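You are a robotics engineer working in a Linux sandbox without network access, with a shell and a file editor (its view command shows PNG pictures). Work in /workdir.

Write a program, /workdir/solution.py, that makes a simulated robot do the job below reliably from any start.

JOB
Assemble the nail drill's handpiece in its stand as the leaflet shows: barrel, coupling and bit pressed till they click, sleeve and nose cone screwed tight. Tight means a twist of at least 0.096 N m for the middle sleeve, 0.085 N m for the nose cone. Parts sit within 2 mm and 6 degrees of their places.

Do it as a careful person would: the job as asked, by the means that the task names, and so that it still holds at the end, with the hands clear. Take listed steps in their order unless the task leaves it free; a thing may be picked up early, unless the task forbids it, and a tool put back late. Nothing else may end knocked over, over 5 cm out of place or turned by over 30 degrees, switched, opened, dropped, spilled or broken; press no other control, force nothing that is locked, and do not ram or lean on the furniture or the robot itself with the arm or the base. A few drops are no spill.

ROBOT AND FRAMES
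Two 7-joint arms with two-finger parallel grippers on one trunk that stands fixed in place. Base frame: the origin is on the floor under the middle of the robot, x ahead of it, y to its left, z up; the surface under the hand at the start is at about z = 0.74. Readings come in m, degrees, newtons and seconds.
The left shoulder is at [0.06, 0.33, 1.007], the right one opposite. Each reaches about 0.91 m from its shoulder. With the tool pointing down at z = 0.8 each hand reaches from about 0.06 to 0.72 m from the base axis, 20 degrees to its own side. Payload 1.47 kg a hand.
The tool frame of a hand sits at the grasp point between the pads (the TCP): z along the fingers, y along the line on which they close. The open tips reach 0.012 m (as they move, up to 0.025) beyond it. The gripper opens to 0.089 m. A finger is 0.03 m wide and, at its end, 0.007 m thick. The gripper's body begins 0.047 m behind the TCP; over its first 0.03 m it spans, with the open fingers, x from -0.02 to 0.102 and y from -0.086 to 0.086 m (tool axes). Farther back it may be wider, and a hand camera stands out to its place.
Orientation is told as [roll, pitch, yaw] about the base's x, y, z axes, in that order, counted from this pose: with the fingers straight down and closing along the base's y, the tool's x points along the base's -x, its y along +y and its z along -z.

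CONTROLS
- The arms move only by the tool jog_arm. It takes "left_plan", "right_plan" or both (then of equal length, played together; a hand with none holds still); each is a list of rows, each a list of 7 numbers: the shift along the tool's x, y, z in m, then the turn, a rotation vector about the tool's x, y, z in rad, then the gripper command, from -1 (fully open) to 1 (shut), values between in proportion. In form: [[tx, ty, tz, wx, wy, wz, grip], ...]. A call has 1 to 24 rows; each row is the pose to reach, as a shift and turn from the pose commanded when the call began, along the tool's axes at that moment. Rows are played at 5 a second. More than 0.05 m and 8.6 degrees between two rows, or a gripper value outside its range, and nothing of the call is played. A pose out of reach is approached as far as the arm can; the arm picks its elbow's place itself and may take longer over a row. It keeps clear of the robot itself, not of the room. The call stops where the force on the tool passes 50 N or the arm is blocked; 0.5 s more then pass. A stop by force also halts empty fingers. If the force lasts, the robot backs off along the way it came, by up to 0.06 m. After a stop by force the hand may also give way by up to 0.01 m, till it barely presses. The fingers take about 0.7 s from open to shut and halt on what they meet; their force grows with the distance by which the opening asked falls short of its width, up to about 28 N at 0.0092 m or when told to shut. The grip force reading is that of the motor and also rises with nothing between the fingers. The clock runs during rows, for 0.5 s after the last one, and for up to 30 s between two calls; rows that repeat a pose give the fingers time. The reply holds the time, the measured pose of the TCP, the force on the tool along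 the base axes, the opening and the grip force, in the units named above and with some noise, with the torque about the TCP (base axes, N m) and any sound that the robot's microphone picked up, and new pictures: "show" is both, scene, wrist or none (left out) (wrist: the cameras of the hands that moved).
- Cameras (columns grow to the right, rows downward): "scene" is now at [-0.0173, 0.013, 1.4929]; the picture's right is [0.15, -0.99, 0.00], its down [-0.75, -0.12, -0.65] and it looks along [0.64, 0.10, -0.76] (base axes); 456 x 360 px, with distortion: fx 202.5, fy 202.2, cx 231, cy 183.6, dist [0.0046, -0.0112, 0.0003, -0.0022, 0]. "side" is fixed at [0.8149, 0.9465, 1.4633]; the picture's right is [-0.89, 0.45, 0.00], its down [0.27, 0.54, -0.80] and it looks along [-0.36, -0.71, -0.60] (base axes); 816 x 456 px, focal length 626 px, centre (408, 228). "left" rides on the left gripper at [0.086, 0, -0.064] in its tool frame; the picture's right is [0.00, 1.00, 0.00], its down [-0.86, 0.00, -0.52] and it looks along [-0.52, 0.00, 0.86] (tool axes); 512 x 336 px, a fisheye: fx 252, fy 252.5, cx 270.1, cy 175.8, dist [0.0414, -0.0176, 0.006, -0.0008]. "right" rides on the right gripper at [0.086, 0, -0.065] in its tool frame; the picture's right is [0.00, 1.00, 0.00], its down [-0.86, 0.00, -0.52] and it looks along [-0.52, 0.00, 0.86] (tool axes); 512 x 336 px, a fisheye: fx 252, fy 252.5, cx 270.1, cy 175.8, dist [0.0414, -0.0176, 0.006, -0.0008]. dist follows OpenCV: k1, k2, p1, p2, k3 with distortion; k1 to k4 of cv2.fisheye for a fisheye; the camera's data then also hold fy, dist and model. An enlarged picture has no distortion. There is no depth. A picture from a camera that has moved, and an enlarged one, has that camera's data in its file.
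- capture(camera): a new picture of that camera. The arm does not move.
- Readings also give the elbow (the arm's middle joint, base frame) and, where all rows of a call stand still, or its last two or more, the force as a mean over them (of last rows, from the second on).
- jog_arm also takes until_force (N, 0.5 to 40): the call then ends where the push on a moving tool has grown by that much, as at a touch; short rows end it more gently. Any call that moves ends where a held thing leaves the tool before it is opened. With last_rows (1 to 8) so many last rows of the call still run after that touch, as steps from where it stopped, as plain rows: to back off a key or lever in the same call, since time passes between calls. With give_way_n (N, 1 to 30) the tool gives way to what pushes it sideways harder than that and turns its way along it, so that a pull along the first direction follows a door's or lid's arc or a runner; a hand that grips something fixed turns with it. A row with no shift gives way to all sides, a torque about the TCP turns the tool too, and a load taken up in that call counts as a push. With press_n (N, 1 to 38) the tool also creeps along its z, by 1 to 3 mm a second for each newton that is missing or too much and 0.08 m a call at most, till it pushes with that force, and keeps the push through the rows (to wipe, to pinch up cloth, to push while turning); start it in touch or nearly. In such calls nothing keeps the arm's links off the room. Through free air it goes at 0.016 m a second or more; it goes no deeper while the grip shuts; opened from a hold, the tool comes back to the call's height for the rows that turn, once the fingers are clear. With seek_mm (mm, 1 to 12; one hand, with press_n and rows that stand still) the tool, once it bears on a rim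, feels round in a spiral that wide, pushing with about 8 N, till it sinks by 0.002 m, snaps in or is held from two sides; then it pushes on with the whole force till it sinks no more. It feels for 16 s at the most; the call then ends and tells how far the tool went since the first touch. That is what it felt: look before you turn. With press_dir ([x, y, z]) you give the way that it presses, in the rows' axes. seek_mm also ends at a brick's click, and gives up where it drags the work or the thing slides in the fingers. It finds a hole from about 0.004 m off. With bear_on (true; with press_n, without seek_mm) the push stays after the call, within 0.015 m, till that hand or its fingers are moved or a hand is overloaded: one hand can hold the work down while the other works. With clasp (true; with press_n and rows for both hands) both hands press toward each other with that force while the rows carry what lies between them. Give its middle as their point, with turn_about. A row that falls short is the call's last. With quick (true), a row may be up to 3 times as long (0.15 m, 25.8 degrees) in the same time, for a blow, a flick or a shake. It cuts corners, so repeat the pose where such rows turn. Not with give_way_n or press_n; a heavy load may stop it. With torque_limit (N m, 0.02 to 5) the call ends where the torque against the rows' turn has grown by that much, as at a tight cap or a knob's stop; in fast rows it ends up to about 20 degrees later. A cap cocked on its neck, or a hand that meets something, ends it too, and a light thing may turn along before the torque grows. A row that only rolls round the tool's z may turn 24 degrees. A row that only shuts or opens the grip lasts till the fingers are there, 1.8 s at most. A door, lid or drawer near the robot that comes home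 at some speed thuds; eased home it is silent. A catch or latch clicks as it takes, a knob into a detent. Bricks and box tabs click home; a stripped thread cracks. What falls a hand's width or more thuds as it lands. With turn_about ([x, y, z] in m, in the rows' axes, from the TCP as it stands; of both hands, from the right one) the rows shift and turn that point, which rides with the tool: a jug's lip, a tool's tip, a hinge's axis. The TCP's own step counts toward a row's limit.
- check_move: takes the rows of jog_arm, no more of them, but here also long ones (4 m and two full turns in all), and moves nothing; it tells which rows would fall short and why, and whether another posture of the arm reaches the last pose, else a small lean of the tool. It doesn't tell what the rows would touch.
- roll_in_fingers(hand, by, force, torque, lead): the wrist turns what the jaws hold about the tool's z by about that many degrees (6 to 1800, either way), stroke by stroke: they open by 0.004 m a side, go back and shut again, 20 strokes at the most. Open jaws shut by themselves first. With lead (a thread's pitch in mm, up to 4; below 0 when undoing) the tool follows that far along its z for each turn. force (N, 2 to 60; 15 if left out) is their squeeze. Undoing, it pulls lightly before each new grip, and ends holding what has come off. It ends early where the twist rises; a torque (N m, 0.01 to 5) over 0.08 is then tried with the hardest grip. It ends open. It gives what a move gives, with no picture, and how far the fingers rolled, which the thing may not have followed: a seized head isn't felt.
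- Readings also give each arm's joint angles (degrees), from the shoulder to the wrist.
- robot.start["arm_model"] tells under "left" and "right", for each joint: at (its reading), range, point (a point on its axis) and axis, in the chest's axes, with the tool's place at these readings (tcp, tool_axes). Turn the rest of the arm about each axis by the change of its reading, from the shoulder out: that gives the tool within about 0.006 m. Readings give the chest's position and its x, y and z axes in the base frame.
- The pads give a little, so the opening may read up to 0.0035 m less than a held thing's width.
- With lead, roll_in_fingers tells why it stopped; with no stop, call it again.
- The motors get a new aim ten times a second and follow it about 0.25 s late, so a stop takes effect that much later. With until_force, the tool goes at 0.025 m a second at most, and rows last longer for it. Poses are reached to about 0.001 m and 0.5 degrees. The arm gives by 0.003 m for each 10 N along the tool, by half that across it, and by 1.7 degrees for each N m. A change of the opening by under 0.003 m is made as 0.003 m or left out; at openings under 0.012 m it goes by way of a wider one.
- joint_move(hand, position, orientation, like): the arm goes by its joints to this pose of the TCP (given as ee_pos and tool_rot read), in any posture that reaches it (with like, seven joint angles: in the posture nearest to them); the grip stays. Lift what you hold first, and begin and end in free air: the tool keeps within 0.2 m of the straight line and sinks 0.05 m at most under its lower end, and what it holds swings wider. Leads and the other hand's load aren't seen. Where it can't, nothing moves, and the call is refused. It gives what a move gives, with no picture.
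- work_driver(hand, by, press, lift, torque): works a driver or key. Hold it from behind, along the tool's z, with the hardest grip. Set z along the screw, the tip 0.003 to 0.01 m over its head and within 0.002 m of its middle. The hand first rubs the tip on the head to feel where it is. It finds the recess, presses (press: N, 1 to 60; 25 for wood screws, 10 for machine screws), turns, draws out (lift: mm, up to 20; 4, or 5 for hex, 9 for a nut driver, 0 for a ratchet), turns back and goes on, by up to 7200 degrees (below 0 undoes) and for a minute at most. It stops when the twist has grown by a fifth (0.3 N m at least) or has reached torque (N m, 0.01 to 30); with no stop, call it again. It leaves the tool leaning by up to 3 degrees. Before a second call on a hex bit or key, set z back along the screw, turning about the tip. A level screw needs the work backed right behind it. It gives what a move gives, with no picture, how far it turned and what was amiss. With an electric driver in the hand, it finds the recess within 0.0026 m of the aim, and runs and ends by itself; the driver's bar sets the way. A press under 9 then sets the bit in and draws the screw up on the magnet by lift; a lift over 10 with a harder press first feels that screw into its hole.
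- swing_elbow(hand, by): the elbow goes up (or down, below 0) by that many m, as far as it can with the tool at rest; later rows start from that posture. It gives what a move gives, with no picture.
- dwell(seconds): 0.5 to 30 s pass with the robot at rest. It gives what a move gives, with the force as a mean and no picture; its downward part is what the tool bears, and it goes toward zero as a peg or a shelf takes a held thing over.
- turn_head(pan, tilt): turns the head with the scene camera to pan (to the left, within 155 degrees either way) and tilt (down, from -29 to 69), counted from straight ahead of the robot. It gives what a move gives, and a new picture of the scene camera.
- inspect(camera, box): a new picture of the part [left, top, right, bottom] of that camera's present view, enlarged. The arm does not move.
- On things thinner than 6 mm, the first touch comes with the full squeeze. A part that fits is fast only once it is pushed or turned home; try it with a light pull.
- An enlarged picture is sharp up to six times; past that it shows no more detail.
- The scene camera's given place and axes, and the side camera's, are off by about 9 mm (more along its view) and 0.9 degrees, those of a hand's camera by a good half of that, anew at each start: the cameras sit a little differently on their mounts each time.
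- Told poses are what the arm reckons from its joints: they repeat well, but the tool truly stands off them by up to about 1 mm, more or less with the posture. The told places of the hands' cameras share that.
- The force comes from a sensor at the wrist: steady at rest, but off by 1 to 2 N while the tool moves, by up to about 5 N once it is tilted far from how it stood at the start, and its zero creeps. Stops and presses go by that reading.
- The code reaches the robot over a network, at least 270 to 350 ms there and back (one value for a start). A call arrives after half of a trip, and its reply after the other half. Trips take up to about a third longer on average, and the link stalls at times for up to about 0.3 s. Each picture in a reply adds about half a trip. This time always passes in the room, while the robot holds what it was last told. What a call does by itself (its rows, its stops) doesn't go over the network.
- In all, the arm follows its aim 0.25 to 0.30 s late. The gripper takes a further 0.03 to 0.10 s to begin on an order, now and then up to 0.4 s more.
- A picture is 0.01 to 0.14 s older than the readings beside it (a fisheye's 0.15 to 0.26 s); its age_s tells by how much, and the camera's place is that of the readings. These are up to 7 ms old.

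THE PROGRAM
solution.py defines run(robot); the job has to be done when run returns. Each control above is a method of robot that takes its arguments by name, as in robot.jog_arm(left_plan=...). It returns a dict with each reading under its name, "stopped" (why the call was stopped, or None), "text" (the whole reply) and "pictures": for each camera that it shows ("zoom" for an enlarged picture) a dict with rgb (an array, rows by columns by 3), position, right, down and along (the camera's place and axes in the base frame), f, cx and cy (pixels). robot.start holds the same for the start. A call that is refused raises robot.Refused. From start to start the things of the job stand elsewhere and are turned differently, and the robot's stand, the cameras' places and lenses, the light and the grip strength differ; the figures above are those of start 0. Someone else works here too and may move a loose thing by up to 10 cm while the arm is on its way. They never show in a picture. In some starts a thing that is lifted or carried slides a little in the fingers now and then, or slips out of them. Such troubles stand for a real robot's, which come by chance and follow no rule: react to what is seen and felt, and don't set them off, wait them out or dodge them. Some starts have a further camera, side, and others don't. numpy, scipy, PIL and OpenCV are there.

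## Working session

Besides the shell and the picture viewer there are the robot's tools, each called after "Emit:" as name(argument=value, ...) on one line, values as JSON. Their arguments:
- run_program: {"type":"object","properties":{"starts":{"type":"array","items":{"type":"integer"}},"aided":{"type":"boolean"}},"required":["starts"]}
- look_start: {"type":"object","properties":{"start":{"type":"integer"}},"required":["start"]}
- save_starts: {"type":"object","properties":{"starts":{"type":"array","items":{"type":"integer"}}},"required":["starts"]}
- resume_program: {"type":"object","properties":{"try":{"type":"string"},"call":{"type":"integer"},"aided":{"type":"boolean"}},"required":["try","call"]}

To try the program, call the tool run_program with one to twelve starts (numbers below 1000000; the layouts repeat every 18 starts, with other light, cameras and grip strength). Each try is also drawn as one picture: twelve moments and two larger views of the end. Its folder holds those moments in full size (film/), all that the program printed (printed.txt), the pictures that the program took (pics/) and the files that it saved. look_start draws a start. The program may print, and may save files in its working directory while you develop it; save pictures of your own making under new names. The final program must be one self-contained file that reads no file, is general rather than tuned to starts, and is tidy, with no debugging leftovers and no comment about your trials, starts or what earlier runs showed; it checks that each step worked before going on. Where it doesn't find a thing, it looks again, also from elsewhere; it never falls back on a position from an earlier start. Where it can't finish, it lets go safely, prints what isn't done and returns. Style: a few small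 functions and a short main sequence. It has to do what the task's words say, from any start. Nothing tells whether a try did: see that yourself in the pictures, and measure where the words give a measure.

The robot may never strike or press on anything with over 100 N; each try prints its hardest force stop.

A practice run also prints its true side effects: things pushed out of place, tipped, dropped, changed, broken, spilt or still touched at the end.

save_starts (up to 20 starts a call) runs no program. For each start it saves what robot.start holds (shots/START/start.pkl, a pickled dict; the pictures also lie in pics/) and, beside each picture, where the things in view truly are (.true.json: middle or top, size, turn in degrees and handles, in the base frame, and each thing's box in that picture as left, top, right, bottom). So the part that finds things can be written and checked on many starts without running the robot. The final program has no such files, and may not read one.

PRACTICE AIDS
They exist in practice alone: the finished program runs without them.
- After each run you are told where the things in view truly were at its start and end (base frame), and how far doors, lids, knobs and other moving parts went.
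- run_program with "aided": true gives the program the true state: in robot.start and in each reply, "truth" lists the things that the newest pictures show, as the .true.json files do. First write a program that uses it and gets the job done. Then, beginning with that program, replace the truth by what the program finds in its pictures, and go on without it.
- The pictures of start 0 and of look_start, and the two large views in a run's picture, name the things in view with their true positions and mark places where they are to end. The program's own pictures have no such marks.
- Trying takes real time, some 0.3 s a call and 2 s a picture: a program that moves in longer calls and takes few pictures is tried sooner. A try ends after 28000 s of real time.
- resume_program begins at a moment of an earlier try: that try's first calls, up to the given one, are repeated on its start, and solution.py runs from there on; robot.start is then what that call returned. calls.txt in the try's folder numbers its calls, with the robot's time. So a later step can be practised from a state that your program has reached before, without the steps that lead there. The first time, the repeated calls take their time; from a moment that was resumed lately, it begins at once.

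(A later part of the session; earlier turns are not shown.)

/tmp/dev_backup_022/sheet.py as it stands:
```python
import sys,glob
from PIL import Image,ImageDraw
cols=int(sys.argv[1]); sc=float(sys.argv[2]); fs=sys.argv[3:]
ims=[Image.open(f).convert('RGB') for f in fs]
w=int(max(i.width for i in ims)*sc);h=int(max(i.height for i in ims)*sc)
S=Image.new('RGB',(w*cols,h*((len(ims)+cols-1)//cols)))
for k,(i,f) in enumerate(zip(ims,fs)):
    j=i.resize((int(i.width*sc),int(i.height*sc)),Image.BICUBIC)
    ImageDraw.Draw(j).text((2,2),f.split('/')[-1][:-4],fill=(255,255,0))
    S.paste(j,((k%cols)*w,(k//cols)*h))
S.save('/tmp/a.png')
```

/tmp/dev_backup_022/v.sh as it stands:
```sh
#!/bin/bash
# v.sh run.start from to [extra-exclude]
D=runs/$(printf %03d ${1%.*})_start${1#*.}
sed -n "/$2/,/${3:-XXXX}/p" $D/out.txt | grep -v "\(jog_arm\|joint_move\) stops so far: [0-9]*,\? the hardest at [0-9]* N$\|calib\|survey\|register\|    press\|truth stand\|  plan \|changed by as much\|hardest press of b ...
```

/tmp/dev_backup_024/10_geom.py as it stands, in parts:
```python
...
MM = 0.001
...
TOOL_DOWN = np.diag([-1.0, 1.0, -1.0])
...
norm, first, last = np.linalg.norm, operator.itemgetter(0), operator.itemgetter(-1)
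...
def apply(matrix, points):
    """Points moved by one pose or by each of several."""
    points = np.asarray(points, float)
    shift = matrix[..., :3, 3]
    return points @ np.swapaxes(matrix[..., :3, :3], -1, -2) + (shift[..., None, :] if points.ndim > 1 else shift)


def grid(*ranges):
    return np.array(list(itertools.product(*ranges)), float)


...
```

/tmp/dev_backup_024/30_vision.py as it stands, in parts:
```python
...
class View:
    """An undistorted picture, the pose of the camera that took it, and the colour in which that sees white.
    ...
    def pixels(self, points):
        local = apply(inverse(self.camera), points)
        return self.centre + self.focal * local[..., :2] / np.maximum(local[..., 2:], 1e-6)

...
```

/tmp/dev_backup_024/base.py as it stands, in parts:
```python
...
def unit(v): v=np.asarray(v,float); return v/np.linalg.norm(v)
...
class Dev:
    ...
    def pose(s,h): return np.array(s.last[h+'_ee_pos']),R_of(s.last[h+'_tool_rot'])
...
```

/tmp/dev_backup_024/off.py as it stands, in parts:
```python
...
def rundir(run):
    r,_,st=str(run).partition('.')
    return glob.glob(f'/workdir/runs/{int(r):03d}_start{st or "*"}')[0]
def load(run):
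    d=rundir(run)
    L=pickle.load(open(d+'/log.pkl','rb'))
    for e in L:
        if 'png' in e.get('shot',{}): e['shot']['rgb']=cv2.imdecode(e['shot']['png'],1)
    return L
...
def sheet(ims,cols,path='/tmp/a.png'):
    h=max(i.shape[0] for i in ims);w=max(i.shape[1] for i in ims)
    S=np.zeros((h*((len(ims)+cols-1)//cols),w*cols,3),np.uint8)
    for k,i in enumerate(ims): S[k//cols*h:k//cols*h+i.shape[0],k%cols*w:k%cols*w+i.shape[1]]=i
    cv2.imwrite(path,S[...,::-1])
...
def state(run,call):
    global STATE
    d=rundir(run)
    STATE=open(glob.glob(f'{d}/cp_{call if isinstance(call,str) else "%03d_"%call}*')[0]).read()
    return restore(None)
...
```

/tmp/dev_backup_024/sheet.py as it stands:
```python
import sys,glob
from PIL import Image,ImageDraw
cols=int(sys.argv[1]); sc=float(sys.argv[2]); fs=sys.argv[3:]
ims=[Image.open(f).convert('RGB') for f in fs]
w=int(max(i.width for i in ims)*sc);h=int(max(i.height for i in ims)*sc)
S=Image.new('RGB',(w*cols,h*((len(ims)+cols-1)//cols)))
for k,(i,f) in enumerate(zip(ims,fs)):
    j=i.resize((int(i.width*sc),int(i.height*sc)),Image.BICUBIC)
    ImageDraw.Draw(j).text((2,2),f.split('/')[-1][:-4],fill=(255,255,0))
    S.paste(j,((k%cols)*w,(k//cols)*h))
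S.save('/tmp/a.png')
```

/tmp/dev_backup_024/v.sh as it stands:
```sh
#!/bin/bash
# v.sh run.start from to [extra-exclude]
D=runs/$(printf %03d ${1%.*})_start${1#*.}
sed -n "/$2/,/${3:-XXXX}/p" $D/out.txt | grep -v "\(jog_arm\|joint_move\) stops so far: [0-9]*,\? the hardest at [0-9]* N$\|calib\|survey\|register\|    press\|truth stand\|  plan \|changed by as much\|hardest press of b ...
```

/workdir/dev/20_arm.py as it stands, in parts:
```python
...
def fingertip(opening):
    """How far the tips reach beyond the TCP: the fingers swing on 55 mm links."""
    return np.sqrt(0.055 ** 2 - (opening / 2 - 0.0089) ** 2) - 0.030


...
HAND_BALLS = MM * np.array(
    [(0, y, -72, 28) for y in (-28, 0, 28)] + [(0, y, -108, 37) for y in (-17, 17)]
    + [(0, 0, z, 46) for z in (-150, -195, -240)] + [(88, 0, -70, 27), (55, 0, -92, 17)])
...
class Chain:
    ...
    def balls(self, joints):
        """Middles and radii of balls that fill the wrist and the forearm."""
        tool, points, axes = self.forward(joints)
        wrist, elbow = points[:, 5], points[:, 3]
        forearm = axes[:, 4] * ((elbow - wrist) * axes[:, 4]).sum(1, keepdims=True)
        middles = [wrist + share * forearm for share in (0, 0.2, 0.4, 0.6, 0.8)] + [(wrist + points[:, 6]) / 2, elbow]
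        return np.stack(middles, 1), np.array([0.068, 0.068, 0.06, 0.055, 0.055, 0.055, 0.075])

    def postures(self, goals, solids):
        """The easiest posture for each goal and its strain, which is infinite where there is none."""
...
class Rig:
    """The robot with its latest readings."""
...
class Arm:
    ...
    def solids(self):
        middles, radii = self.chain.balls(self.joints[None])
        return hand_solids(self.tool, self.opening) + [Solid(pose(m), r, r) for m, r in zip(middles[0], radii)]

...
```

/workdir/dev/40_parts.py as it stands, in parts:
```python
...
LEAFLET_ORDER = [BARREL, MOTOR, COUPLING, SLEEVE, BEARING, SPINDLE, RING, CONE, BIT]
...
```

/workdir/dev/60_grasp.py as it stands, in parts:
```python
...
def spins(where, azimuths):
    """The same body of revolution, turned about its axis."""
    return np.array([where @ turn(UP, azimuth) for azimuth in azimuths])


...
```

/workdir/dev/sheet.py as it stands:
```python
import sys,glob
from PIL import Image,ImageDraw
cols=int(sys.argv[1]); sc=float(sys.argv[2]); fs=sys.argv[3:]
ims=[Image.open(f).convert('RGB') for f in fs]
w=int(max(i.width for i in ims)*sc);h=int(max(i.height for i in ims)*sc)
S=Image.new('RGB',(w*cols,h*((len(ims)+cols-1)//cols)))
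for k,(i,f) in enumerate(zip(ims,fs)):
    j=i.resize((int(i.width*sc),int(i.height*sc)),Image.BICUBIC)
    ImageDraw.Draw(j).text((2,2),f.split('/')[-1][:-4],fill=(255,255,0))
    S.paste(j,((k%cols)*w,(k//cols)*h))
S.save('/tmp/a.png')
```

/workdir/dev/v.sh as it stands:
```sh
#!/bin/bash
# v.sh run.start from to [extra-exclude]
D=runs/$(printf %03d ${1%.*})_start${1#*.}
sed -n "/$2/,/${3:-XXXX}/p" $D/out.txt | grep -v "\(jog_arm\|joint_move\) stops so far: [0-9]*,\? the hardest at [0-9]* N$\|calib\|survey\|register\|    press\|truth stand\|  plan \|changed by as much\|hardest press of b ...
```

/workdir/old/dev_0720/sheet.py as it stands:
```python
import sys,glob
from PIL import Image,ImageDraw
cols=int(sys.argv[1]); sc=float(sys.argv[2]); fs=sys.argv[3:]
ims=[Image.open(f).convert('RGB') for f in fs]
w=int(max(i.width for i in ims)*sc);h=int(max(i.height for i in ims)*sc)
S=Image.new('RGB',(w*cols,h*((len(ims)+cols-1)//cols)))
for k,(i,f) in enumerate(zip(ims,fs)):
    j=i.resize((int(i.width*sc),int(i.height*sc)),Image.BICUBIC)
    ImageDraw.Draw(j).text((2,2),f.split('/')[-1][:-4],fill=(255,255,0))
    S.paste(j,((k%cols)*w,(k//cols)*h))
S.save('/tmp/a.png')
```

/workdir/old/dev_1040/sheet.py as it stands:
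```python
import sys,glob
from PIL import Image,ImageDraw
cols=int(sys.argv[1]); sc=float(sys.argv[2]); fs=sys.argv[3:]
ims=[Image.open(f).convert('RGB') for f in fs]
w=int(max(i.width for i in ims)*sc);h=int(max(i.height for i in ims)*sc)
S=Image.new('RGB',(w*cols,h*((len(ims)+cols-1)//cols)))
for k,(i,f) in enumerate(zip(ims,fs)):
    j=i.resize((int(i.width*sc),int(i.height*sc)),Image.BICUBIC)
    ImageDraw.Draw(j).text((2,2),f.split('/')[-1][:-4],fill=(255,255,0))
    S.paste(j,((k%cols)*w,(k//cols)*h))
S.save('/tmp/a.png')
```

```bash
cd /workdir; for s in 42 36; do echo == $s; W=125 dev/v.sh 26.$s "done lock" "TROUBLE" "lifted\|closed\|last look\|poised" | head -36; done
```

```text
== 42
== checkpoint 741 done lock ring t 1898.4
grasp right 0.034 [[-0.204 -0.944 0.259] [0.004 0.018 0.001]] staged
at grasp [-0.289 0.836 1.042] [0.2 -0.1 0.2] None
put down [0.145 0.220 -0.374] [-1.8 -1.4 4.0]
examine left [0.429 0.003 0.754] nose cone 0.343
#766 found nose cone 0.40 alt 0.04 flip 0.17 err 0.5 tilt 106/107 [0.425 0.006 0.751] [-0.96 0.01 -0.29]
grasp left 0.034 [[0.318 0.948 0.0] [-0.007 -0.02 0.017]] direct
at grasp [0.039 -0.27 -0.015] [-0.4 -0.2 -0.2] None
held [0.038 0.566 -0.613] tilt 2.024 score [0.24 0.24 0.19 0.24] off [0.024 0.615]
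lowered to [-0.597 -0.408 146.7] [1.6 3.1 -0.4]
truth nose cone [0.601 0.1 0.914] yaw 135.0 tilt 2 [0.899 0.929]
wiggled to [-0.481 0.144 146.5] [1.1 3.0 3.6]
truth nose cone [0.601 0.1 0.914] yaw 135.0 tilt 2 [0.899 0.929]
held [-0.362 0.786 0.056] tilt 1.318 score [0.27 0.23 0.23 0.24] off [-0.916 1.482]
lowered to [0.116 -0.225 146.9] [1.5 2.4 0.0]
truth nose cone [0.603 0.099 0.914] yaw 135.0 tilt 1 [0.899 0.929]
wiggled to [-0.172 0.158 146.7] [1.5 3.2 3.1]
truth nose cone [0.602 0.1 0.914] yaw 135.0 tilt 1 [0.899 0.929]
held [-0.221 0.523 0.077] tilt 0.233 score [0.27 0.27 0.25 0.27] off [-0.902 0.807]
lowered to [0.412 -0.225 147.2] [0.8 2.9 0.0]
truth nose cone [0.603 0.099 0.914] yaw 135.0 tilt 2 [0.899 0.929]
wiggled to [0.160 -0.259 147.1] [1.0 3.1 3.1]
truth nose cone [0.602 0.099 0.914] yaw 135.0 tilt 2 [0.899 0.929]
held [-0.729 1.093 -0.002] tilt 0.304 score [0.27 0.27 0.24 0.24] off [-1.142 1.282]
lowered to [0.579 -0.396 147.3] [1.3 3.4 -0.3]
truth nose cone [0.604 0.098 0.914] yaw 135.0 tilt 2 [0.899 0.929]
wiggled to [0.097 -0.425 147.1] [1.2 2.6 3.4]
truth nose cone [0.603 0.098 0.914] yaw 135.0 tilt 2 [0.899 0.929]
held [0.404 -0.475 -0.116] tilt 0.345 score [0.27 0.27 0.27 0.21] off [0.352 -0.667]
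lowered to [0.393 -0.759 147.2] [1.8 3.2 0.0]
truth nose cone [0.603 0.098 0.914] yaw 135.0 tilt 1 [0.899 0.929]
wiggled to [0.138 -0.637 132.9] [0.3 4.2 3.1]
truth nose cone [0.603 0.098 0.9] yaw 135.0 tilt 2 [0.885 0.914]
held [-1.125 2.297 -0.295] tilt 0.912 score [0.28 0.31 0.32 0.32] off [-1.511 2.109]
checked 132.6
truth nose cone [0.603 0.098 0.9] yaw 135.0 tilt 1 [0.886 0.915]
== 36
== checkpoint 503 done lock ring t 1170.8
grasp right 0.029 [[0.708 -0.707 0.0] [-0.016 0.016 -0.003]] direct
at grasp [0.259 0.563 0.165] [-0.5 0.9 -0.1] None
held [2.887 1.115 -0.816] tilt 2.111 score [0.21 0.21 0.2 0.21] off [3.831 1.271]
lowered to [0.517 0.626 141.3] [-0.9 -0.1 1.1]
truth nose cone [0.649 0.151 0.909] yaw -68.0 tilt 2 [0.895 0.924]
wiggled to [0.018 0.325 141.3] [-1.7 -0.9 5.0]
truth nose cone [0.649 0.151 0.909] yaw -68.0 tilt 2 [0.894 0.924]
held [-2.125 -1.340 1.777] tilt 3.238 score [0.23 0.23 0.24 0.23] off [-2.305 -1.010]
lowered to [0.794 0.373 144.1] [-1.2 -0.3 1.5]
truth nose cone [0.651 0.151 0.91] yaw -68.0 tilt 1 [0.895 0.925]
wiggled to [-0.118 0.388 144.1] [-0.6 -0.2 4.6]
truth nose cone [0.65 0.151 0.91] yaw -68.0 tilt 1 [0.895 0.924]
held [-0.053 -1.076 -0.844] tilt 1.831 score [0.24 0.24 0.24 0.24] off [-0.421 -1.290]
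lowered to [0.900 -0.870 143.1] [-1.3 -0.2 1.9]
truth nose cone [0.651 0.151 0.91] yaw -68.0 tilt 2 [0.895 0.925]
wiggled to [-0.213 -0.690 142.8] [-1.1 -0.1 4.9]
truth nose cone [0.65 0.152 0.909] yaw -68.0 tilt 2 [0.894 0.925]
held [0.346 -0.154 0.271] tilt 0.443 score [0.24 0.24 0.24 0.24] off [0.345 -0.423]
lowered to [0.173 -0.105 143.6] [-0.8 -0.1 1.6]
truth nose cone [0.65 0.152 0.91] yaw -69.0 tilt 3 [0.895 0.925]
wiggled to [0.588 0.300 143.4] [-0.4 -1.0 4.6]
truth nose cone [0.65 0.152 0.91] yaw -69.0 tilt 2 [0.895 0.925]
held [-1.079 0.758 -0.370] tilt 1.743 score [0.3 0.3 0.3 0.3] off [-1.565 0.973]
lowered to [0.794 0.236 143.3] [-0.9 -0.4 1.9]
truth nose cone [0.651 0.152 0.91] yaw -69.0 tilt 1 [0.895 0.924]
wiggled to [0.285 0.524 143.2] [-1.9 -1.1 5.1]
truth nose cone [0.651 0.152 0.91] yaw -69.0 tilt 1 [0.895 0.924]
TROUBLE the nose cone does not go in
```

```bash
cd /workdir; grep -n "at grasp.*stopped\|leant" runs/026_start46/out.txt | cut -c1-130; python3 - <<'EOF'
exec(open('/workdir/dev/off.py').read())
rig,b,_=state('26.46','*done_lock')
for j in pickle.load(open(rundir('26.46')+'/jogs.pkl','rb')):
    if 650<=j[1]<=800 and j[2].startswith('pick') and 'until_force' in j[6]: 
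        a=getattr(rig,j[0]); T=j[5]
        print(j[0],j[1],j[3][:3,3],'->',j[4][:3,3],T[:3,3],'z',T[:3,2].round(2),'x',T[:3,0].round(2),j[8],bool(j[7]),np.degrees(j[9]).round())
        m,r=a.chain.balls(j[9][None]); print('    ball clear',((m[0,:,2]-r-0.74)*1e3).round(), ((apply(T,HAND_BALLS[:,:3])[:,2]-HAND_BALLS[:,3]-0.74)*1e3).round())
el=[]
for d in glob.glob('/workdir/runs/026*'):
    n=[int(x) for x in re.findall(r'#(\d+) jog_arm \w+ hand out of reach',open(d+'/out.txt').read())]
    el+=[(d[-2:],j[1],round(np.degrees(j[9][3]))) for j in pickle.load(open(d+'/jogs.pkl','rb')) if j[1] in n]
print(el)
EOF
ls runs/026_start46/d_*nose* | head -8
```

```text
143:1316   at grasp [0.0412, 0.0731, -5.7421] [0.0, 0.0, -0.6] stopped in row 9 (left hand): the force on the tool changed by as m
339:2451   at grasp [1.4711, -0.1665, -23.7727] [-0.1, -0.9, 2.9] stopped in row 3 (right hand): the force on the tool changed by 
363:2560   at grasp [1.7864, 0.229, -22.4727] [4.0, 1.6, 5.5] stopped in row 4 (left hand): the force on the tool changed by as mu
376:2598   at grasp [1.2653, 0.261, -26.5676] [1.7, 0.6, 4.8] stopped in row 8 (left hand): the force on the tool changed by as mu
389:2632   at grasp [0.9504, 0.1165, -27.4562] [-0.4, -0.5, 1.7] stopped in row 8 (right hand): the force on the tool changed by a
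413:2736   at grasp [1.5855, -0.4467, -26.2137] [1.1, 2.3, 4.2] stopped in row 8 (left hand): the force on the tool changed by as 
426:2770   at grasp [0.4673, -0.3239, -29.9166] [-1.5, 0.6, 0.8] stopped in row 7 (right hand): the force on the tool changed by a
439:2803   at grasp [0.7831, 0.3361, -28.3109] [-1.0, -0.3, 0.6] stopped in row 7 (right hand): the force on the tool changed by a
463:2910   at grasp [-0.0275, 0.0289, -25.0385] [-1.3, 0.2, 1.4] stopped in row 2 (right hand): the force on the tool changed by a
476:2953   at grasp [0.5335, -0.3818, -21.3291] [-2.5, 1.3, 0.8] stopped in row 4 (left hand): the force on the tool changed by as
right 660 [0.3914 0.0629 0.7801] -> [0.4087 0.0354 0.7701] [0.4081 0.0365 0.7715] z [ 0.53 -0.8  -0.27] x [ 0.14 -0.22  0.96] [-2.8  1.1  4.9] False [ 73.  60.  -5.  80. -49.  98. 147.]
    ball clear [ 90. 142. 202. 259. 311.  59. 293.] [ 23.  23.  23.  23.  23.  25.  37.  49. 108.  92.]
right 661 [0.4081 0.0365 0.7715] -> [0.422  0.0152 0.7637] [0.4097 0.0342 0.7712] z [ 0.53 -0.8  -0.27] x [ 0.14 -0.23  0.96] [-0.1 -0.9  2.9] True [ 73.  60.  -5.  80. -49.  97. 147.]
    ball clear [ 91. 143. 203. 260. 313.  60. 295.] [ 23.  22.  22.  23.  23.  25.  37.  49. 108.  92.]
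left 725 [ 0.4025 -0.0698  0.7798] -> [ 0.4158 -0.039   0.7705] [ 0.4152 -0.0403  0.7719] z [ 0.38  0.89 -0.26] x [0.1  0.24 0.96] [ 2.6 -0.9  5.4] False [ 74.  70. -12.  63. -38. 106. 142.]
    ball clear [ 86. 131. 183. 233. 278.  57. 246.] [ 23.  23.  23.  23.  23.  25.  37.  49. 108.  92.]
left 726 [ 0.4152 -0.0403  0.7719] -> [ 0.4253 -0.0168  0.7641] [ 0.4171 -0.0364  0.7716] z [ 0.38  0.89 -0.27] x [0.1  0.25 0.96] [4.  1.6 5.5] True [ 74.  69. -12.  64. -38. 105. 142.]
    ball clear [ 87. 132. 186. 236. 281.  58. 251.] [ 23.  23.  23.  23.  24.  26.  38.  50. 108.  92.]
left 747 [ 0.3744 -0.0511  0.78  ] -> [ 0.4003 -0.0276  0.7703] [ 0.3996 -0.0286  0.7719] z [ 0.73  0.63 -0.26] x [0.2  0.17 0.97] [1.7 0.6 4.8] True [ 62.  51.  13.  99. -70.  95. 155.]
    ball clear [ 95. 153. 219. 282. 340.  63. 339.] [ 23.  23.  23.  23.  23.  25.  37.  49. 108.  92.]
right 766 [0.3705 0.0455 0.7797] -> [0.3981 0.0247 0.7703] [0.3963 0.0259 0.7718] z [ 0.78 -0.57 -0.26] x [ 0.21 -0.15  0.97] [-0.4 -0.5  1.7] True [ 61.  48.  15. 104. -74.  93. 156.]
    ball clear [ 95. 155. 222. 286. 346.  62. 349.] [ 23.  23.  23.  23.  23.  25.  37.  48. 108.  92.]
[('35', 370, 23), ('35', 380, 25), ('44', 501, 17), ('44', 516, 26)]
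runs/026_start46/d_610_pick_nose_cone.jpg
runs/026_start46/d_625_insert_nose_cone.jpg
runs/026_start46/d_631_insert_nose_cone.jpg
runs/026_start46/d_635_insert_nose_cone.jpg
runs/026_start46/d_659_pick_nose_cone.jpg
runs/026_start46/d_724_pick_nose_cone.jpg
runs/026_start46/d_746_pick_nose_cone.jpg
runs/026_start46/d_765_pick_nose_cone.jpg
```

```bash
cd /workdir; python3 - <<'EOF'
exec(open('/workdir/dev/off.py').read())
ims=[]
for n in range(18):
    s=pickle.load(open(f'/workdir/shots/{n}/start.pkl','rb'))
    if 'side' not in s['pictures']: continue
    rig=Rig(type('R',(),dict(start=s))); v=View(s['pictures']['side'])
    for a in rig.arms:
        T=a.tool; c=v.pixels(apply(T,[0,0,-0.13])); sight=unit(T[:3,3]-v.eye)
        h=int(0.2*v.focal/norm(T[:3,3]-v.eye))
        if abs(sight@T[:3,1])>0.6 and h<c[0]<v.rgb.shape[1]-h and h*0.8<c[1]<v.rgb.shape[0]-h*0.8:
            sc=480/(2*h); M=np.float32([[sc,0,240-c[0]*sc],[0,sc,240-c[1]*sc]])
            im=cv2.warpAffine(v.rgb.astype(np.uint8),M,(480,480),flags=cv2.INTER_CUBIC)
            for b in HAND_BALLS:
                p=apply(T,b[:3]); u=v.pixels(p)*sc+M[:,2]; cv2.circle(im,tuple(u.astype(int).tolist()),int(b[3]*v.focal/norm(p-v.eye)*sc),(0,255,0),1)
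            ims.append((abs(sight@T[:3,1]),n,im))
ims.sort(key=lambda t:-t[0]); print([(round(a,2),n) for a,n,_ in ims]); sheet([i[2] for i in ims[:3]],3)
EOF
```

```text
[(np.float64(0.79), 17)]
```

View /tmp/a.png

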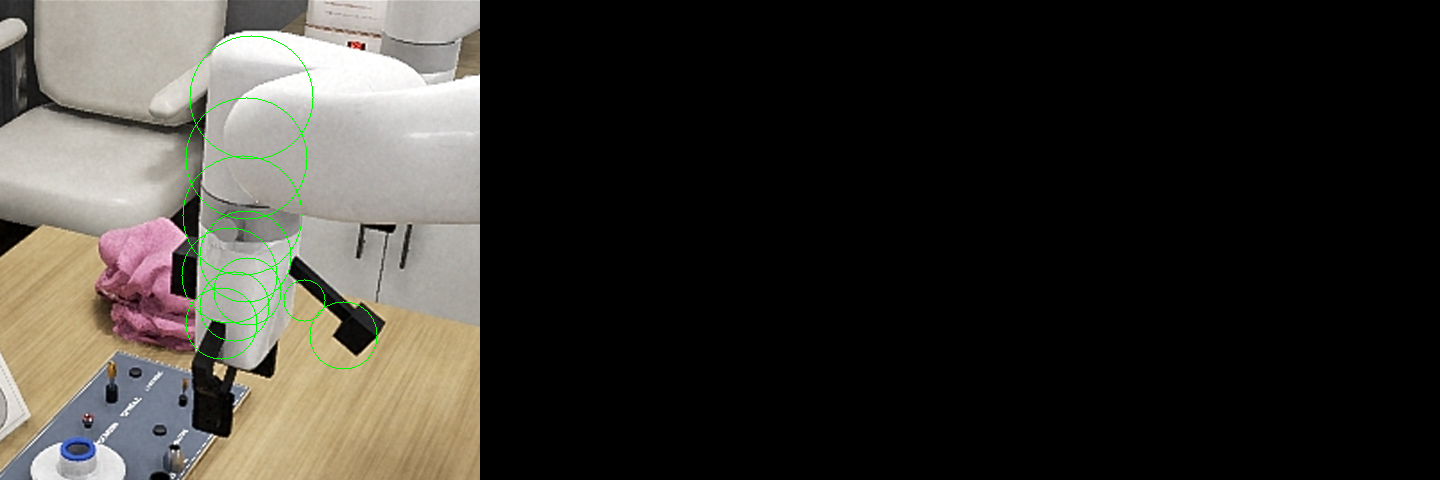

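```bash
cd /workdir; python3 - <<'EOF'
exec(open('/workdir/dev/off.py').read())
ims=[]
for n in range(18):
    s=pickle.load(open(f'/workdir/shots/{n}/start.pkl','rb'))
    for cam in ('side','scene'):
      if cam not in s['pictures']: continue
      rig=Rig(type('R',(),dict(start=s))); v=View(s['pictures'][cam])
      for a in rig.arms:
        T=a.tool; c=v.pixels(apply(T,[-0.02,0,-0.11])); sight=unit(T[:3,3]-v.eye)
        h=int(0.12*v.focal/norm(T[:3,3]-v.eye))
        if sight@T[:3,0]>-0.1 and h<c[0]<v.rgb.shape[1]-h and h*0.8<c[1]<v.rgb.shape[0]-h*0.8:
            sc=360/(2*h); M=np.float32([[sc,0,180-c[0]*sc],[0,sc,180-c[1]*sc]])
            im=cv2.warpAffine(v.rgb.astype(np.uint8),M,(360,360),flags=cv2.INTER_CUBIC)
            for p in apply(T,MM*grid([-56,-30],[-20,20],[-85,-125])):
                u=v.pixels(p)*sc+M[:,2]; cv2.circle(im,tuple(u.astype(int).tolist()),2,(0,255,0),-1)
            ims.append((h*(1.2-abs(sight[2])),n,im))
ims.sort(key=lambda t:-t[0]); print([(round(a,2),n) for a,n,_ in ims]); sheet([i[2] for i in ims[:8]],4)
EOF
```

```text
[(np.float64(81.51), 16), (np.float64(72.65), 0), (np.float64(56.49), 7), (np.float64(48.02), 3), (np.float64(41.85), 12), (np.float64(33.19), 11)]
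```

View /tmp/a.png

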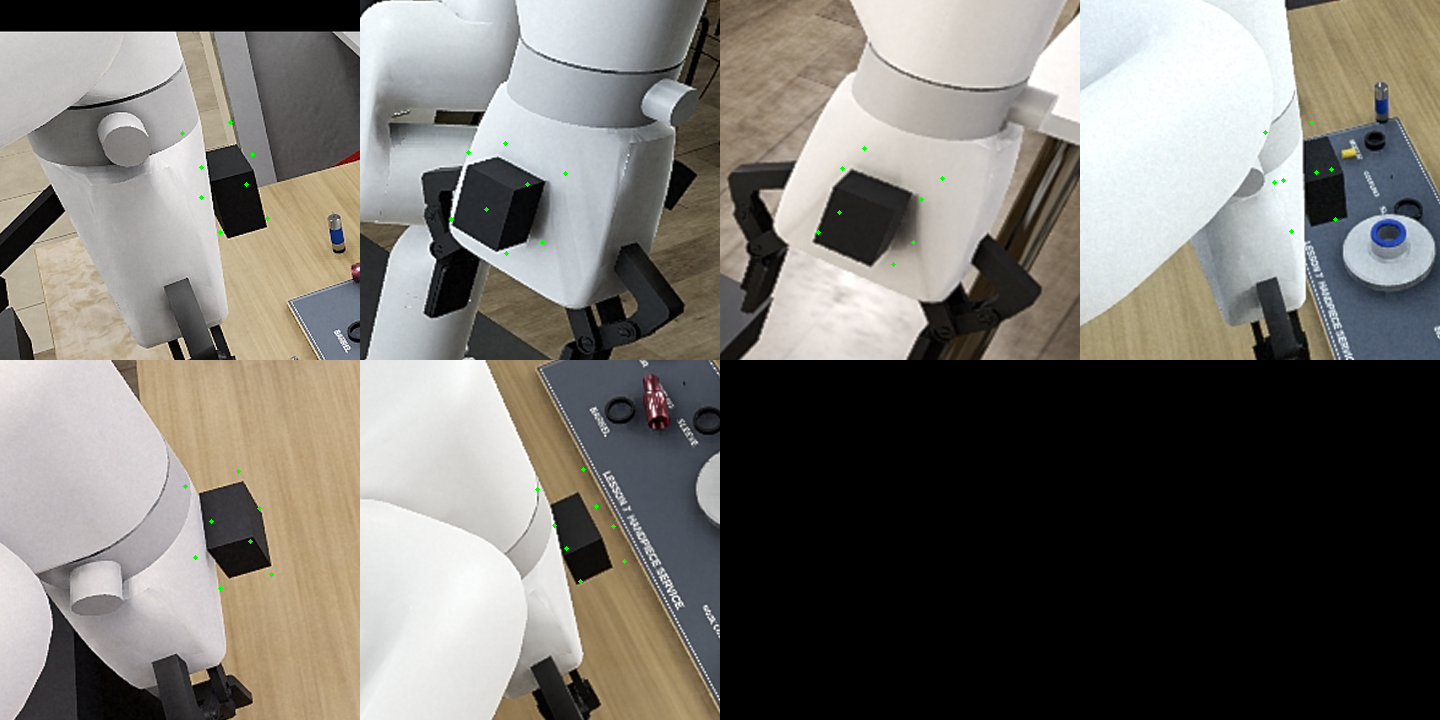

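```bash
cd /workdir; W=170 dev/v.sh 26.35 "done lock" "XXXX" "lifted\|closed\|last look\|poised\|at grasp\|examine\|found" | sed -n '4,24p'; grep "out of reach" runs/026_start35/out.txt | cut -c1-170; python3 - <<'EOF'
exec(open('/workdir/dev/off.py').read())
rig,b,_=state('26.35','*done_lock')
for z in (0.908,0.92,0.937,0.95,0.965):
    for a in rig.arms:
        q,s=a.chain.postures(spins(pose(np.r_[b.stand[:2,3],z],TOOL_DOWN),[0,90]),b.solids()); print(z,a.name,np.degrees(q[s.argmin()]).round(),s.min().round(2),end=' | ')
    print()
for d in sorted(glob.glob('/workdir/runs/026*')):
    run='26.'+d[-2:]; _,b,_=state(run,'*searched'); J=pickle.load(open(d+'/jogs.pkl','rb')); out=[]
    for j,k in zip(J,J[1:]):
        if j[2].startswith('over') and j[6].get('pace')==0.002 and k[6].get('pace')==0.01:
            p=[p for p in LEAFLET_ORDER if 'over '+p.name==j[2]][0]
            out.append('%s %.1f F%.0f'%(p.name,(j[5][2,3]-b.stand[2,3]-fingertip(0)-p.seat-p.length)*1e3,j[8][2]))
    print(run,out)
EOF
```

```text
truth nose cone [0.655 -0.083 0.763] yaw 156.0 tilt 0 [0.749 0.778]
grasp right 0.034 [[0.258 -0.015 -0.966] [-0.006 0.0 0.03]] direct
held [1.019 -0.226 0.567] tilt 2.319 score [0.25 0.25 0.26 0.26] off [1.063 1.535]
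lowered to [0.368 0.300 129.7] [0.0 -0.4 0.0]
truth nose cone [0.671 -0.001 0.896] yaw 168.0 tilt 0 [0.881 0.91]
held [-0.342 -0.279 -0.746] tilt 0.114 score [0.31 0.31 0.31 0.31] off [0.026 0.020]
checked 128.9
truth nose cone [0.671 -0.001 0.896] yaw 168.0 tilt 0 [0.881 0.91]
measured [0.099 0.262 129.0] tilt 0.177 0.454
truth nose cone [0.671 -0.001 0.896] yaw 168.0 tilt 0 [0.881 0.91]
TROUBLE the left hand cannot get there
truth nose cone [0.671 -0.001 0.896] yaw 168.0 tilt 0 [0.881 0.91]
TROUBLE the left hand cannot get there
truth nose cone [0.671 -0.001 0.896] yaw 168.0 tilt 0 [0.881 0.91]
TROUBLE the left hand cannot get there
truth nose cone [0.671 -0.001 0.896] yaw 168.0 tilt 0 [0.881 0.91]
loosen 0.223 [-0.509 -0.649 0.112] [0.005 0.009 0.999]
grasp left 0.034 [[0.15 -0.211 -0.966] [-0.003 0.004 0.028]] direct
held [-2.095 0.198 -1.093] tilt 0.516 score [0.32 0.34 0.34 0.34] off [-1.715 0.108]
lowered to [-0.985 -0.191 129.3] [-0.4 0.2 0.6]
truth nose cone [0.67 -0.001 0.896] yaw 177.0 tilt 0 [0.881 0.91]
1571   #370 jog_arm right hand out of reach, approached as far as the arm can: row 1 (row 1: the arm is stretched; short by 0.003 m and 0.0 degrees)
1608   #380 jog_arm right hand out of reach, approached as far as the arm can: row 2 (row 2: the arm is stretched; short by 0.012 m and 0.0 degrees)
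0.908 left [ 28.  54.  -0.  46.   0.  80. 118.] 1.15 | 0.908 right [ 27.  54.   3.  46.  -2.  80. -61.] 0.76 | 
0.92 left [ 28.  54.  -0.  43.   0.  82. 118.] 1.21 | 0.92 right [ 27.  54.   3.  44.  -2.  82. -61.] 0.82 | 
0.937 left [ 28.  56.  -0.  38.   0.  86. 118.] 2.01 | 0.937 right [ 28.  55.   2.  39.  -2.  86. -61.] 1.52 | 
0.95 left [ 28.  58.  -0.  32.   0.  90. 118.] 3.05 | 0.95 right [ 28.  57.   2.  33.  -1.  90. -61.] 2.48 | 
0.965 left [  28.   62.    0.   23.   -0.   95. -152.] inf | 0.965 right [  28.   62.    0.   23.   -0.   95. -152.] inf | 
26.30 ['barrel -1.1 F17', 'coupling -2.0 F20', 'bearing -0.4 F4']
26.32 ['barrel -0.1 F19', 'coupling -0.6 F18', 'bearing -0.4 F44']
26.35 ['barrel -0.4 F17', 'coupling -1.4 F22', 'bearing 0.2 F2']
26.36 ['barrel -0.0 F14', 'coupling -0.5 F16', 'bearing -0.6 F44']
26.37 ['barrel 0.2 F15', 'coupling -0.3 F18', 'bearing 0.6 F3']
26.38 ['barrel -0.7 F13', 'coupling -1.8 F28', 'bearing -0.2 F4']
26.41 ['barrel 0.0 F16', 'coupling -0.8 F18', 'bearing -0.4 F44']
26.42 ['barrel -0.3 F19', 'coupling -1.3 F22', 'bearing -0.6 F45']
26.43 ['barrel 0.2 F2']
26.44 ['barrel 0.1 F14', 'coupling -1.2 F17']
26.45 ['barrel 0.2 F18', 'coupling -0.5 F19', 'bearing 0.7 F2']
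26.46 ['barrel -0.2 F21', 'coupling -0.8 F18', 'bearing 0.4 F2']
```

```bash
cd /workdir; for s in 30 37; do sed -n '/done middle/,/done bearing/p' runs/026_start$s/out.txt | sed -n '/lowered/,$p' | grep -v "changed by as\|plan\|regis\|truth stand" | sed -E 's/([0-9]\.[0-9]{3})[0-9]+/\1/g; s/, / /g' | cut -c1-110 | tail -17; done; rm /tmp/a.png; python3 dev/sheet.py 2 0.7 $(ls runs/026_start44/d_*over_bearing* | head -1) runs/026_start44/d_*measure_bearing*
```

```text
1678     press [0.232 0.297 -0.316] [-1.1 -0.5 4.0]
1681     press [0.232 0.297 -0.316] [-1.0 -1.0 7.2]
1684     press [0.532 0.397 -0.516] [-1.8 -0.6 10.5]
1687     press [0.432 0.397 -0.716] [-1.3 -0.7 14.5]
1690     press [1.032 0.497 -1.716] [-1.4 -0.9 16.3]
1693     press [1.232 0.697 -1.816] [-1.7 -1.3 19.5]
1696     press [1.132 0.597 -1.916] [-1.1 -0.4 23.7]
1698     press [1.332 0.697 -1.916] [-2.1 -0.9 27.2]
1701     press [1.532 0.897 -2.016] [-2.6 -1.6 31.5]
1704     press [1.432 0.797 -2.016] [-2.3 -1.0 34.4]
1707     press [1.132 0.697 -2.116] [-1.4 -0.8 36.4]
1710     press [1.032 0.697 -2.216] [-1.4 -1.1 37.6]
1713     press [1.032 0.597 -2.116] [-1.6 -0.3 38.3]
1717   #448 jog_arm stopped in row 1 (right hand): the arm was blocked; the commanded pose is now the measured
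1726   measured [0.091 0.151 130.089] tilt 0.269 0.416
1726    truth bearing [0.685 -0.053 0.886] yaw -95.0 tilt 0 [0.882 0.89]
1726 == checkpoint 454 done bearing t 1083.0
1576     press [0.809 0.411 0.869] [-1.6 -0.8 8.6]
1581     press [0.909 0.211 0.769] [-1.4 -0.1 13.3]
1585     press [1.309 0.311 0.769] [-2.5 -0.8 16.7]
1588     press [1.409 0.411 0.669] [-1.4 -1.0 21.7]
1592     press [1.309 0.411 0.669] [-2.1 -0.6 24.4]
1596     press [1.309 0.611 0.569] [-2.8 -1.2 28.8]
1599     press [1.409 0.811 0.569] [-2.0 -1.6 31.7]
1602     press [1.609 0.811 0.569] [-3.7 -1.3 35.4]
1606     press [1.509 0.811 0.469] [-2.7 -1.3 37.2]
1609     press [1.009 0.811 0.469] [-2.0 -1.2 38.0]
1612     press [0.809 0.311 0.169] [-2.1 -0.7 39.0]
1615     press [0.709 0.211 0.169] [-2.1 -0.4 39.9]
1618     press [0.209 0.411 0.269] [-1.4 -0.6 41.0]
1623   #428 jog_arm stopped in row 1 (right hand): the arm was blocked; the commanded pose is now the measured
1632   measured [0.109 -0.087 130.039] tilt 0.406 0.447
1632    truth bearing [0.664 -0.071 0.886] yaw -72.0 tilt 0 [0.882 0.89]
1632 == checkpoint 433 done bearing t 1030.6
```

View /tmp/a.png

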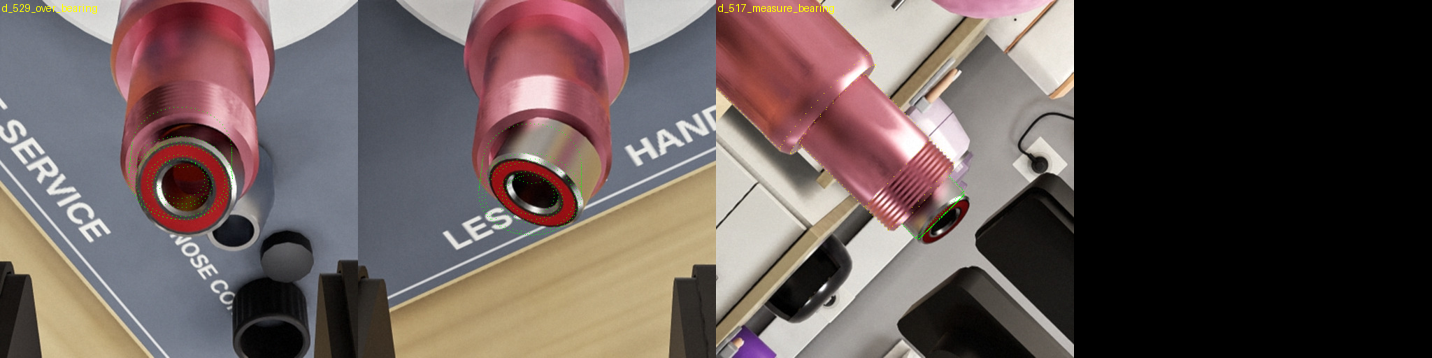

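```bash
cd /workdir; ls; wc -l dev/*.py; cat full.sh; cat dev/hooks.py dev/main.py
```

```text
__pycache__
dev
full.sh
mk.sh
old
out.sh
pics
res.sh
runs
shots
solution.py
start0
summ.py
    92 dev/10_geom.py
   282 dev/20_arm.py
   163 dev/30_vision.py
   139 dev/40_parts.py
   163 dev/45_scene.py
   170 dev/50_seeing.py
   110 dev/60_grasp.py
   102 dev/70_handling.py
   292 dev/80_assembly.py
    62 dev/base.py
    21 dev/e1.py
    29 dev/e2.py
    28 dev/e3.py
    27 dev/e4.py
    48 dev/e5.py
    33 dev/e6.py
    34 dev/e7.py
    13 dev/e8.py
    13 dev/fake.py
   104 dev/hooks.py
     9 dev/main.py
    89 dev/off.py
    11 dev/sheet.py
    70 dev/x.py
  2104 total
#!/bin/bash
./mk.sh dev/[1-8][0-9]_*.py dev/hooks.py dev/main.py; python3 -m py_compile solution.py

import pickle, time, traceback
_out = open('out.txt', 'w') if 'NOLOG' not in globals() else None
LOG = []
TRUTH = {}
T0 = time.time()
def say(*a):
    print('%4d' % (time.time() - T0), ' '.join(str(np.round(x, 4).tolist()) if isinstance(x, (np.ndarray, float)) else str(x) for x in a), file=_out, flush=True)
def note_truth(r):
    for t in r.get('truth') or []:
        TRUTH[t['name']] = t
_call = Rig.call
NCALL = [0]
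TAG = ['']
NOTE = {}
def call(self, control, **a):
    try:
        r = _call(self, control, **a)
    except Trouble as e:
        say('  !refused', str(e)[:40]); raise
    NCALL[0] += 1
    if r.get('time', 0) > 2400: raise SystemError('time cap')
    note_truth(r)
    extra = [l for l in r['text'].split('\n') if not l.startswith(('left_', 'right_', 'chest', 'head', 'time', 'left joints', 'right joints', 'stops so far', 'hardest press'))]
    if control not in ('inspect', 'capture', 'turn_head', 'check_move') and (extra or r['stopped']):
        say('  #%d' % NCALL[0], control, ' | '.join(extra)[:500])
    if control == 'inspect':
        shot = dict(r['pictures']['zoom']); shot['png'] = cv2.imencode('.png', shot.pop('rgb'))[1]
        arm = getattr(self, a['camera'], None)
        LOG.append(dict(note=dict(NOTE), tag=TAG[0], n=NCALL[0], cam=a['camera'], box=a['box'], shot=shot, mount=None if arm is None else arm.mount_error, white=None if arm is None else arm.white,
                        tools={x.name: x.tool for x in self.arms}, widths={x.name: x.opening for x in self.arms}, truth=dict(TRUTH)))
    return r
Rig.call = call
JOGS = []
_jog = Arm.jog
def jog(self, *goals, **k):
    before = self.tool
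    r = _jog(self, *goals, **k)
    if goals: JOGS.append((self.name, NCALL[0], TAG[0], before, goals[-1], self.tool, k, r['stopped'], self.reading('contact_force'), self.joints))
    return r
Arm.jog = jog
def save_log():
    pickle.dump(JOGS, open('jogs.pkl', 'wb'))
    pickle.dump(LOG, open('log.pkl', 'wb'))
SIZES = {'handpiece stand': 'stand', 'drill motor': 'motor', 'ball bearing': 'bearing', 'chuck spindle': 'spindle', 'lock ring': 'ring', 'handpiece barrel': 'barrel',
         'shaft coupling': 'coupling', 'middle sleeve': 'sleeve', 'nose cone': 'cone', 'carbide barrel bit': 'bit'}
import io, base64, zlib
def _rebuild(name, state):
    o = globals()[name].__new__(globals()[name]); vars(o).update(state); return o
class _P(pickle.Pickler):
    def persistent_id(s, o):
        if isinstance(o, Part): return 'part:' + o.name
        if isinstance(o, Arm): return 'arm:' + o.name
        if o is Bench or o is Solid or o is View: return 'class:' + o.__name__
def checkpoint(label, rig, bench, **extra):
    start = {k: v for k, v in START[0].items() if k not in ('pictures', 'truth')}
    start.update({k: v for k, v in rig.readings.items() if k not in ('pictures', 'truth')})
    start['pictures'] = {k: {**v, 'rgb': np.zeros(v['rgb'].shape, np.uint8)} for k, v in START[0]['pictures'].items()}
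    arms = {a.name: {k: v for k, v in vars(a).items() if k not in ('rig', 'other', 'chain', 'lens')} for a in rig.arms}
    f = io.BytesIO(); pickle.dump((start, NCALL[0], dict(TRUTH)), f); _P(f).dump((bench, arms, extra))
    open('cp_%03d_%s.txt' % (NCALL[0], label.replace(' ', '_')), 'w').write(base64.b64encode(zlib.compress(f.getvalue())).decode())
    say('== checkpoint', NCALL[0], label, 't', rig.readings['time'])
START = [None]
def restore(robot):
    f = io.BytesIO(zlib.decompress(base64.b64decode(STATE))); start, NCALL[0], truth = pickle.load(f); TRUTH.update(truth)
    START[0] = start
    class Old: pass
    old = Old(); old.start = start
    rig = Rig(old); rig.robot = robot; rig.readings.update(robot.start if robot else {})
    class U(pickle.Unpickler):
        def persistent_load(s, i):
            kind, name = i.split(':')
            if kind == 'class': return globals()[name]
            return getattr(rig, name) if kind == 'arm' else {**{p.name: p for p in LEAFLET_ORDER + [STAND]}, 'sleeve': SLEEVE}[name]
        def find_class(s, module, name):
            return globals()[name] if name in ('Bench', 'Solid', 'View') else super().find_class(module, name)
    bench, arms, extra = U(f).load(); vars(bench).setdefault("shunned", [])
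    for a in rig.arms: vars(a).update(arms[a.name])
    return rig, bench, extra
def _reduce_class(cls):
    return cls
LONG = {'handpiece barrel': BARREL, 'drill motor': MOTOR, 'shaft coupling': COUPLING, 'middle sleeve': SLEEVE, 'ball bearing': BEARING,
        'chuck spindle': SPINDLE, 'lock ring': RING, 'nose cone': CONE, 'carbide barrel bit': BIT, 'handpiece stand': STAND}
def true_place(part):
    return np.array(TRUTH[{v: k for k, v in LONG.items()}[part]]['centre'])
def tell_truth(*parts):
    for n, p in LONG.items():
        if p in parts and n in TRUTH: t = TRUTH[n]; say('   truth', p.name, t['centre'], 'yaw', t.get('yaw'), 'tilt', t.get('tilt'), t.get('foot_top_z'))
def DEBUG(views, items, blinds=()):
    ims = []
    for v in views:
        im = v.rgb.astype(np.uint8)
        for k, (p, w) in enumerate(items):
            pts = p.outline(w, v.eye, list(blinds) + [s for q, u in items if q is not p for s in q.solids(u)])[0]
            for u in v.pixels(pts) if len(pts) else []:
                if 0 <= u[0] < im.shape[1] - 1 and 0 <= u[1] < im.shape[0] - 1: im[int(round(u[1])), int(round(u[0]))] = [(0, 255, 0), (255, 255, 0)][k > 0]
        ims.append(im)
    cv2.imwrite('d_%03d_%s.jpg' % (NCALL[0], TAG[0].replace(' ', '_')), np.hstack(ims)[..., ::-1], [cv2.IMWRITE_JPEG_QUALITY, 92, cv2.IMWRITE_JPEG_SAMPLING_FACTOR, cv2.IMWRITE_JPEG_SAMPLING_FACTOR_444])

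def tell_found(score, part, where, tried):
    alt = max([f[0] for f in tried if f[1] is not part] + [0]); flip = max([f[0] for f in tried if f[1] is part and f[2][:3, 2] @ where[:3, 2] < 0] + [0])
    name = {v: k for k, v in LONG.items()}[part]
    err = 'err %.1f tilt %d/%d' % (norm(part.middle(where) - TRUTH[name]['centre']) * 1e3, angle(where[:3, 2], UP), TRUTH[name]['tilt']) if name in TRUTH else ''
    say('    #%d found %s %.2f alt %.2f flip %.2f' % (NCALL[0], part.name, score, alt, flip), err, part.middle(where).round(3), where[:3, 2].round(2))

_run = run
def run(robot):
    START[0] = robot.start; note_truth(robot.start)
    try:
        _run(robot)
    except Exception:
        say(traceback.format_exc())
    save_log()
```

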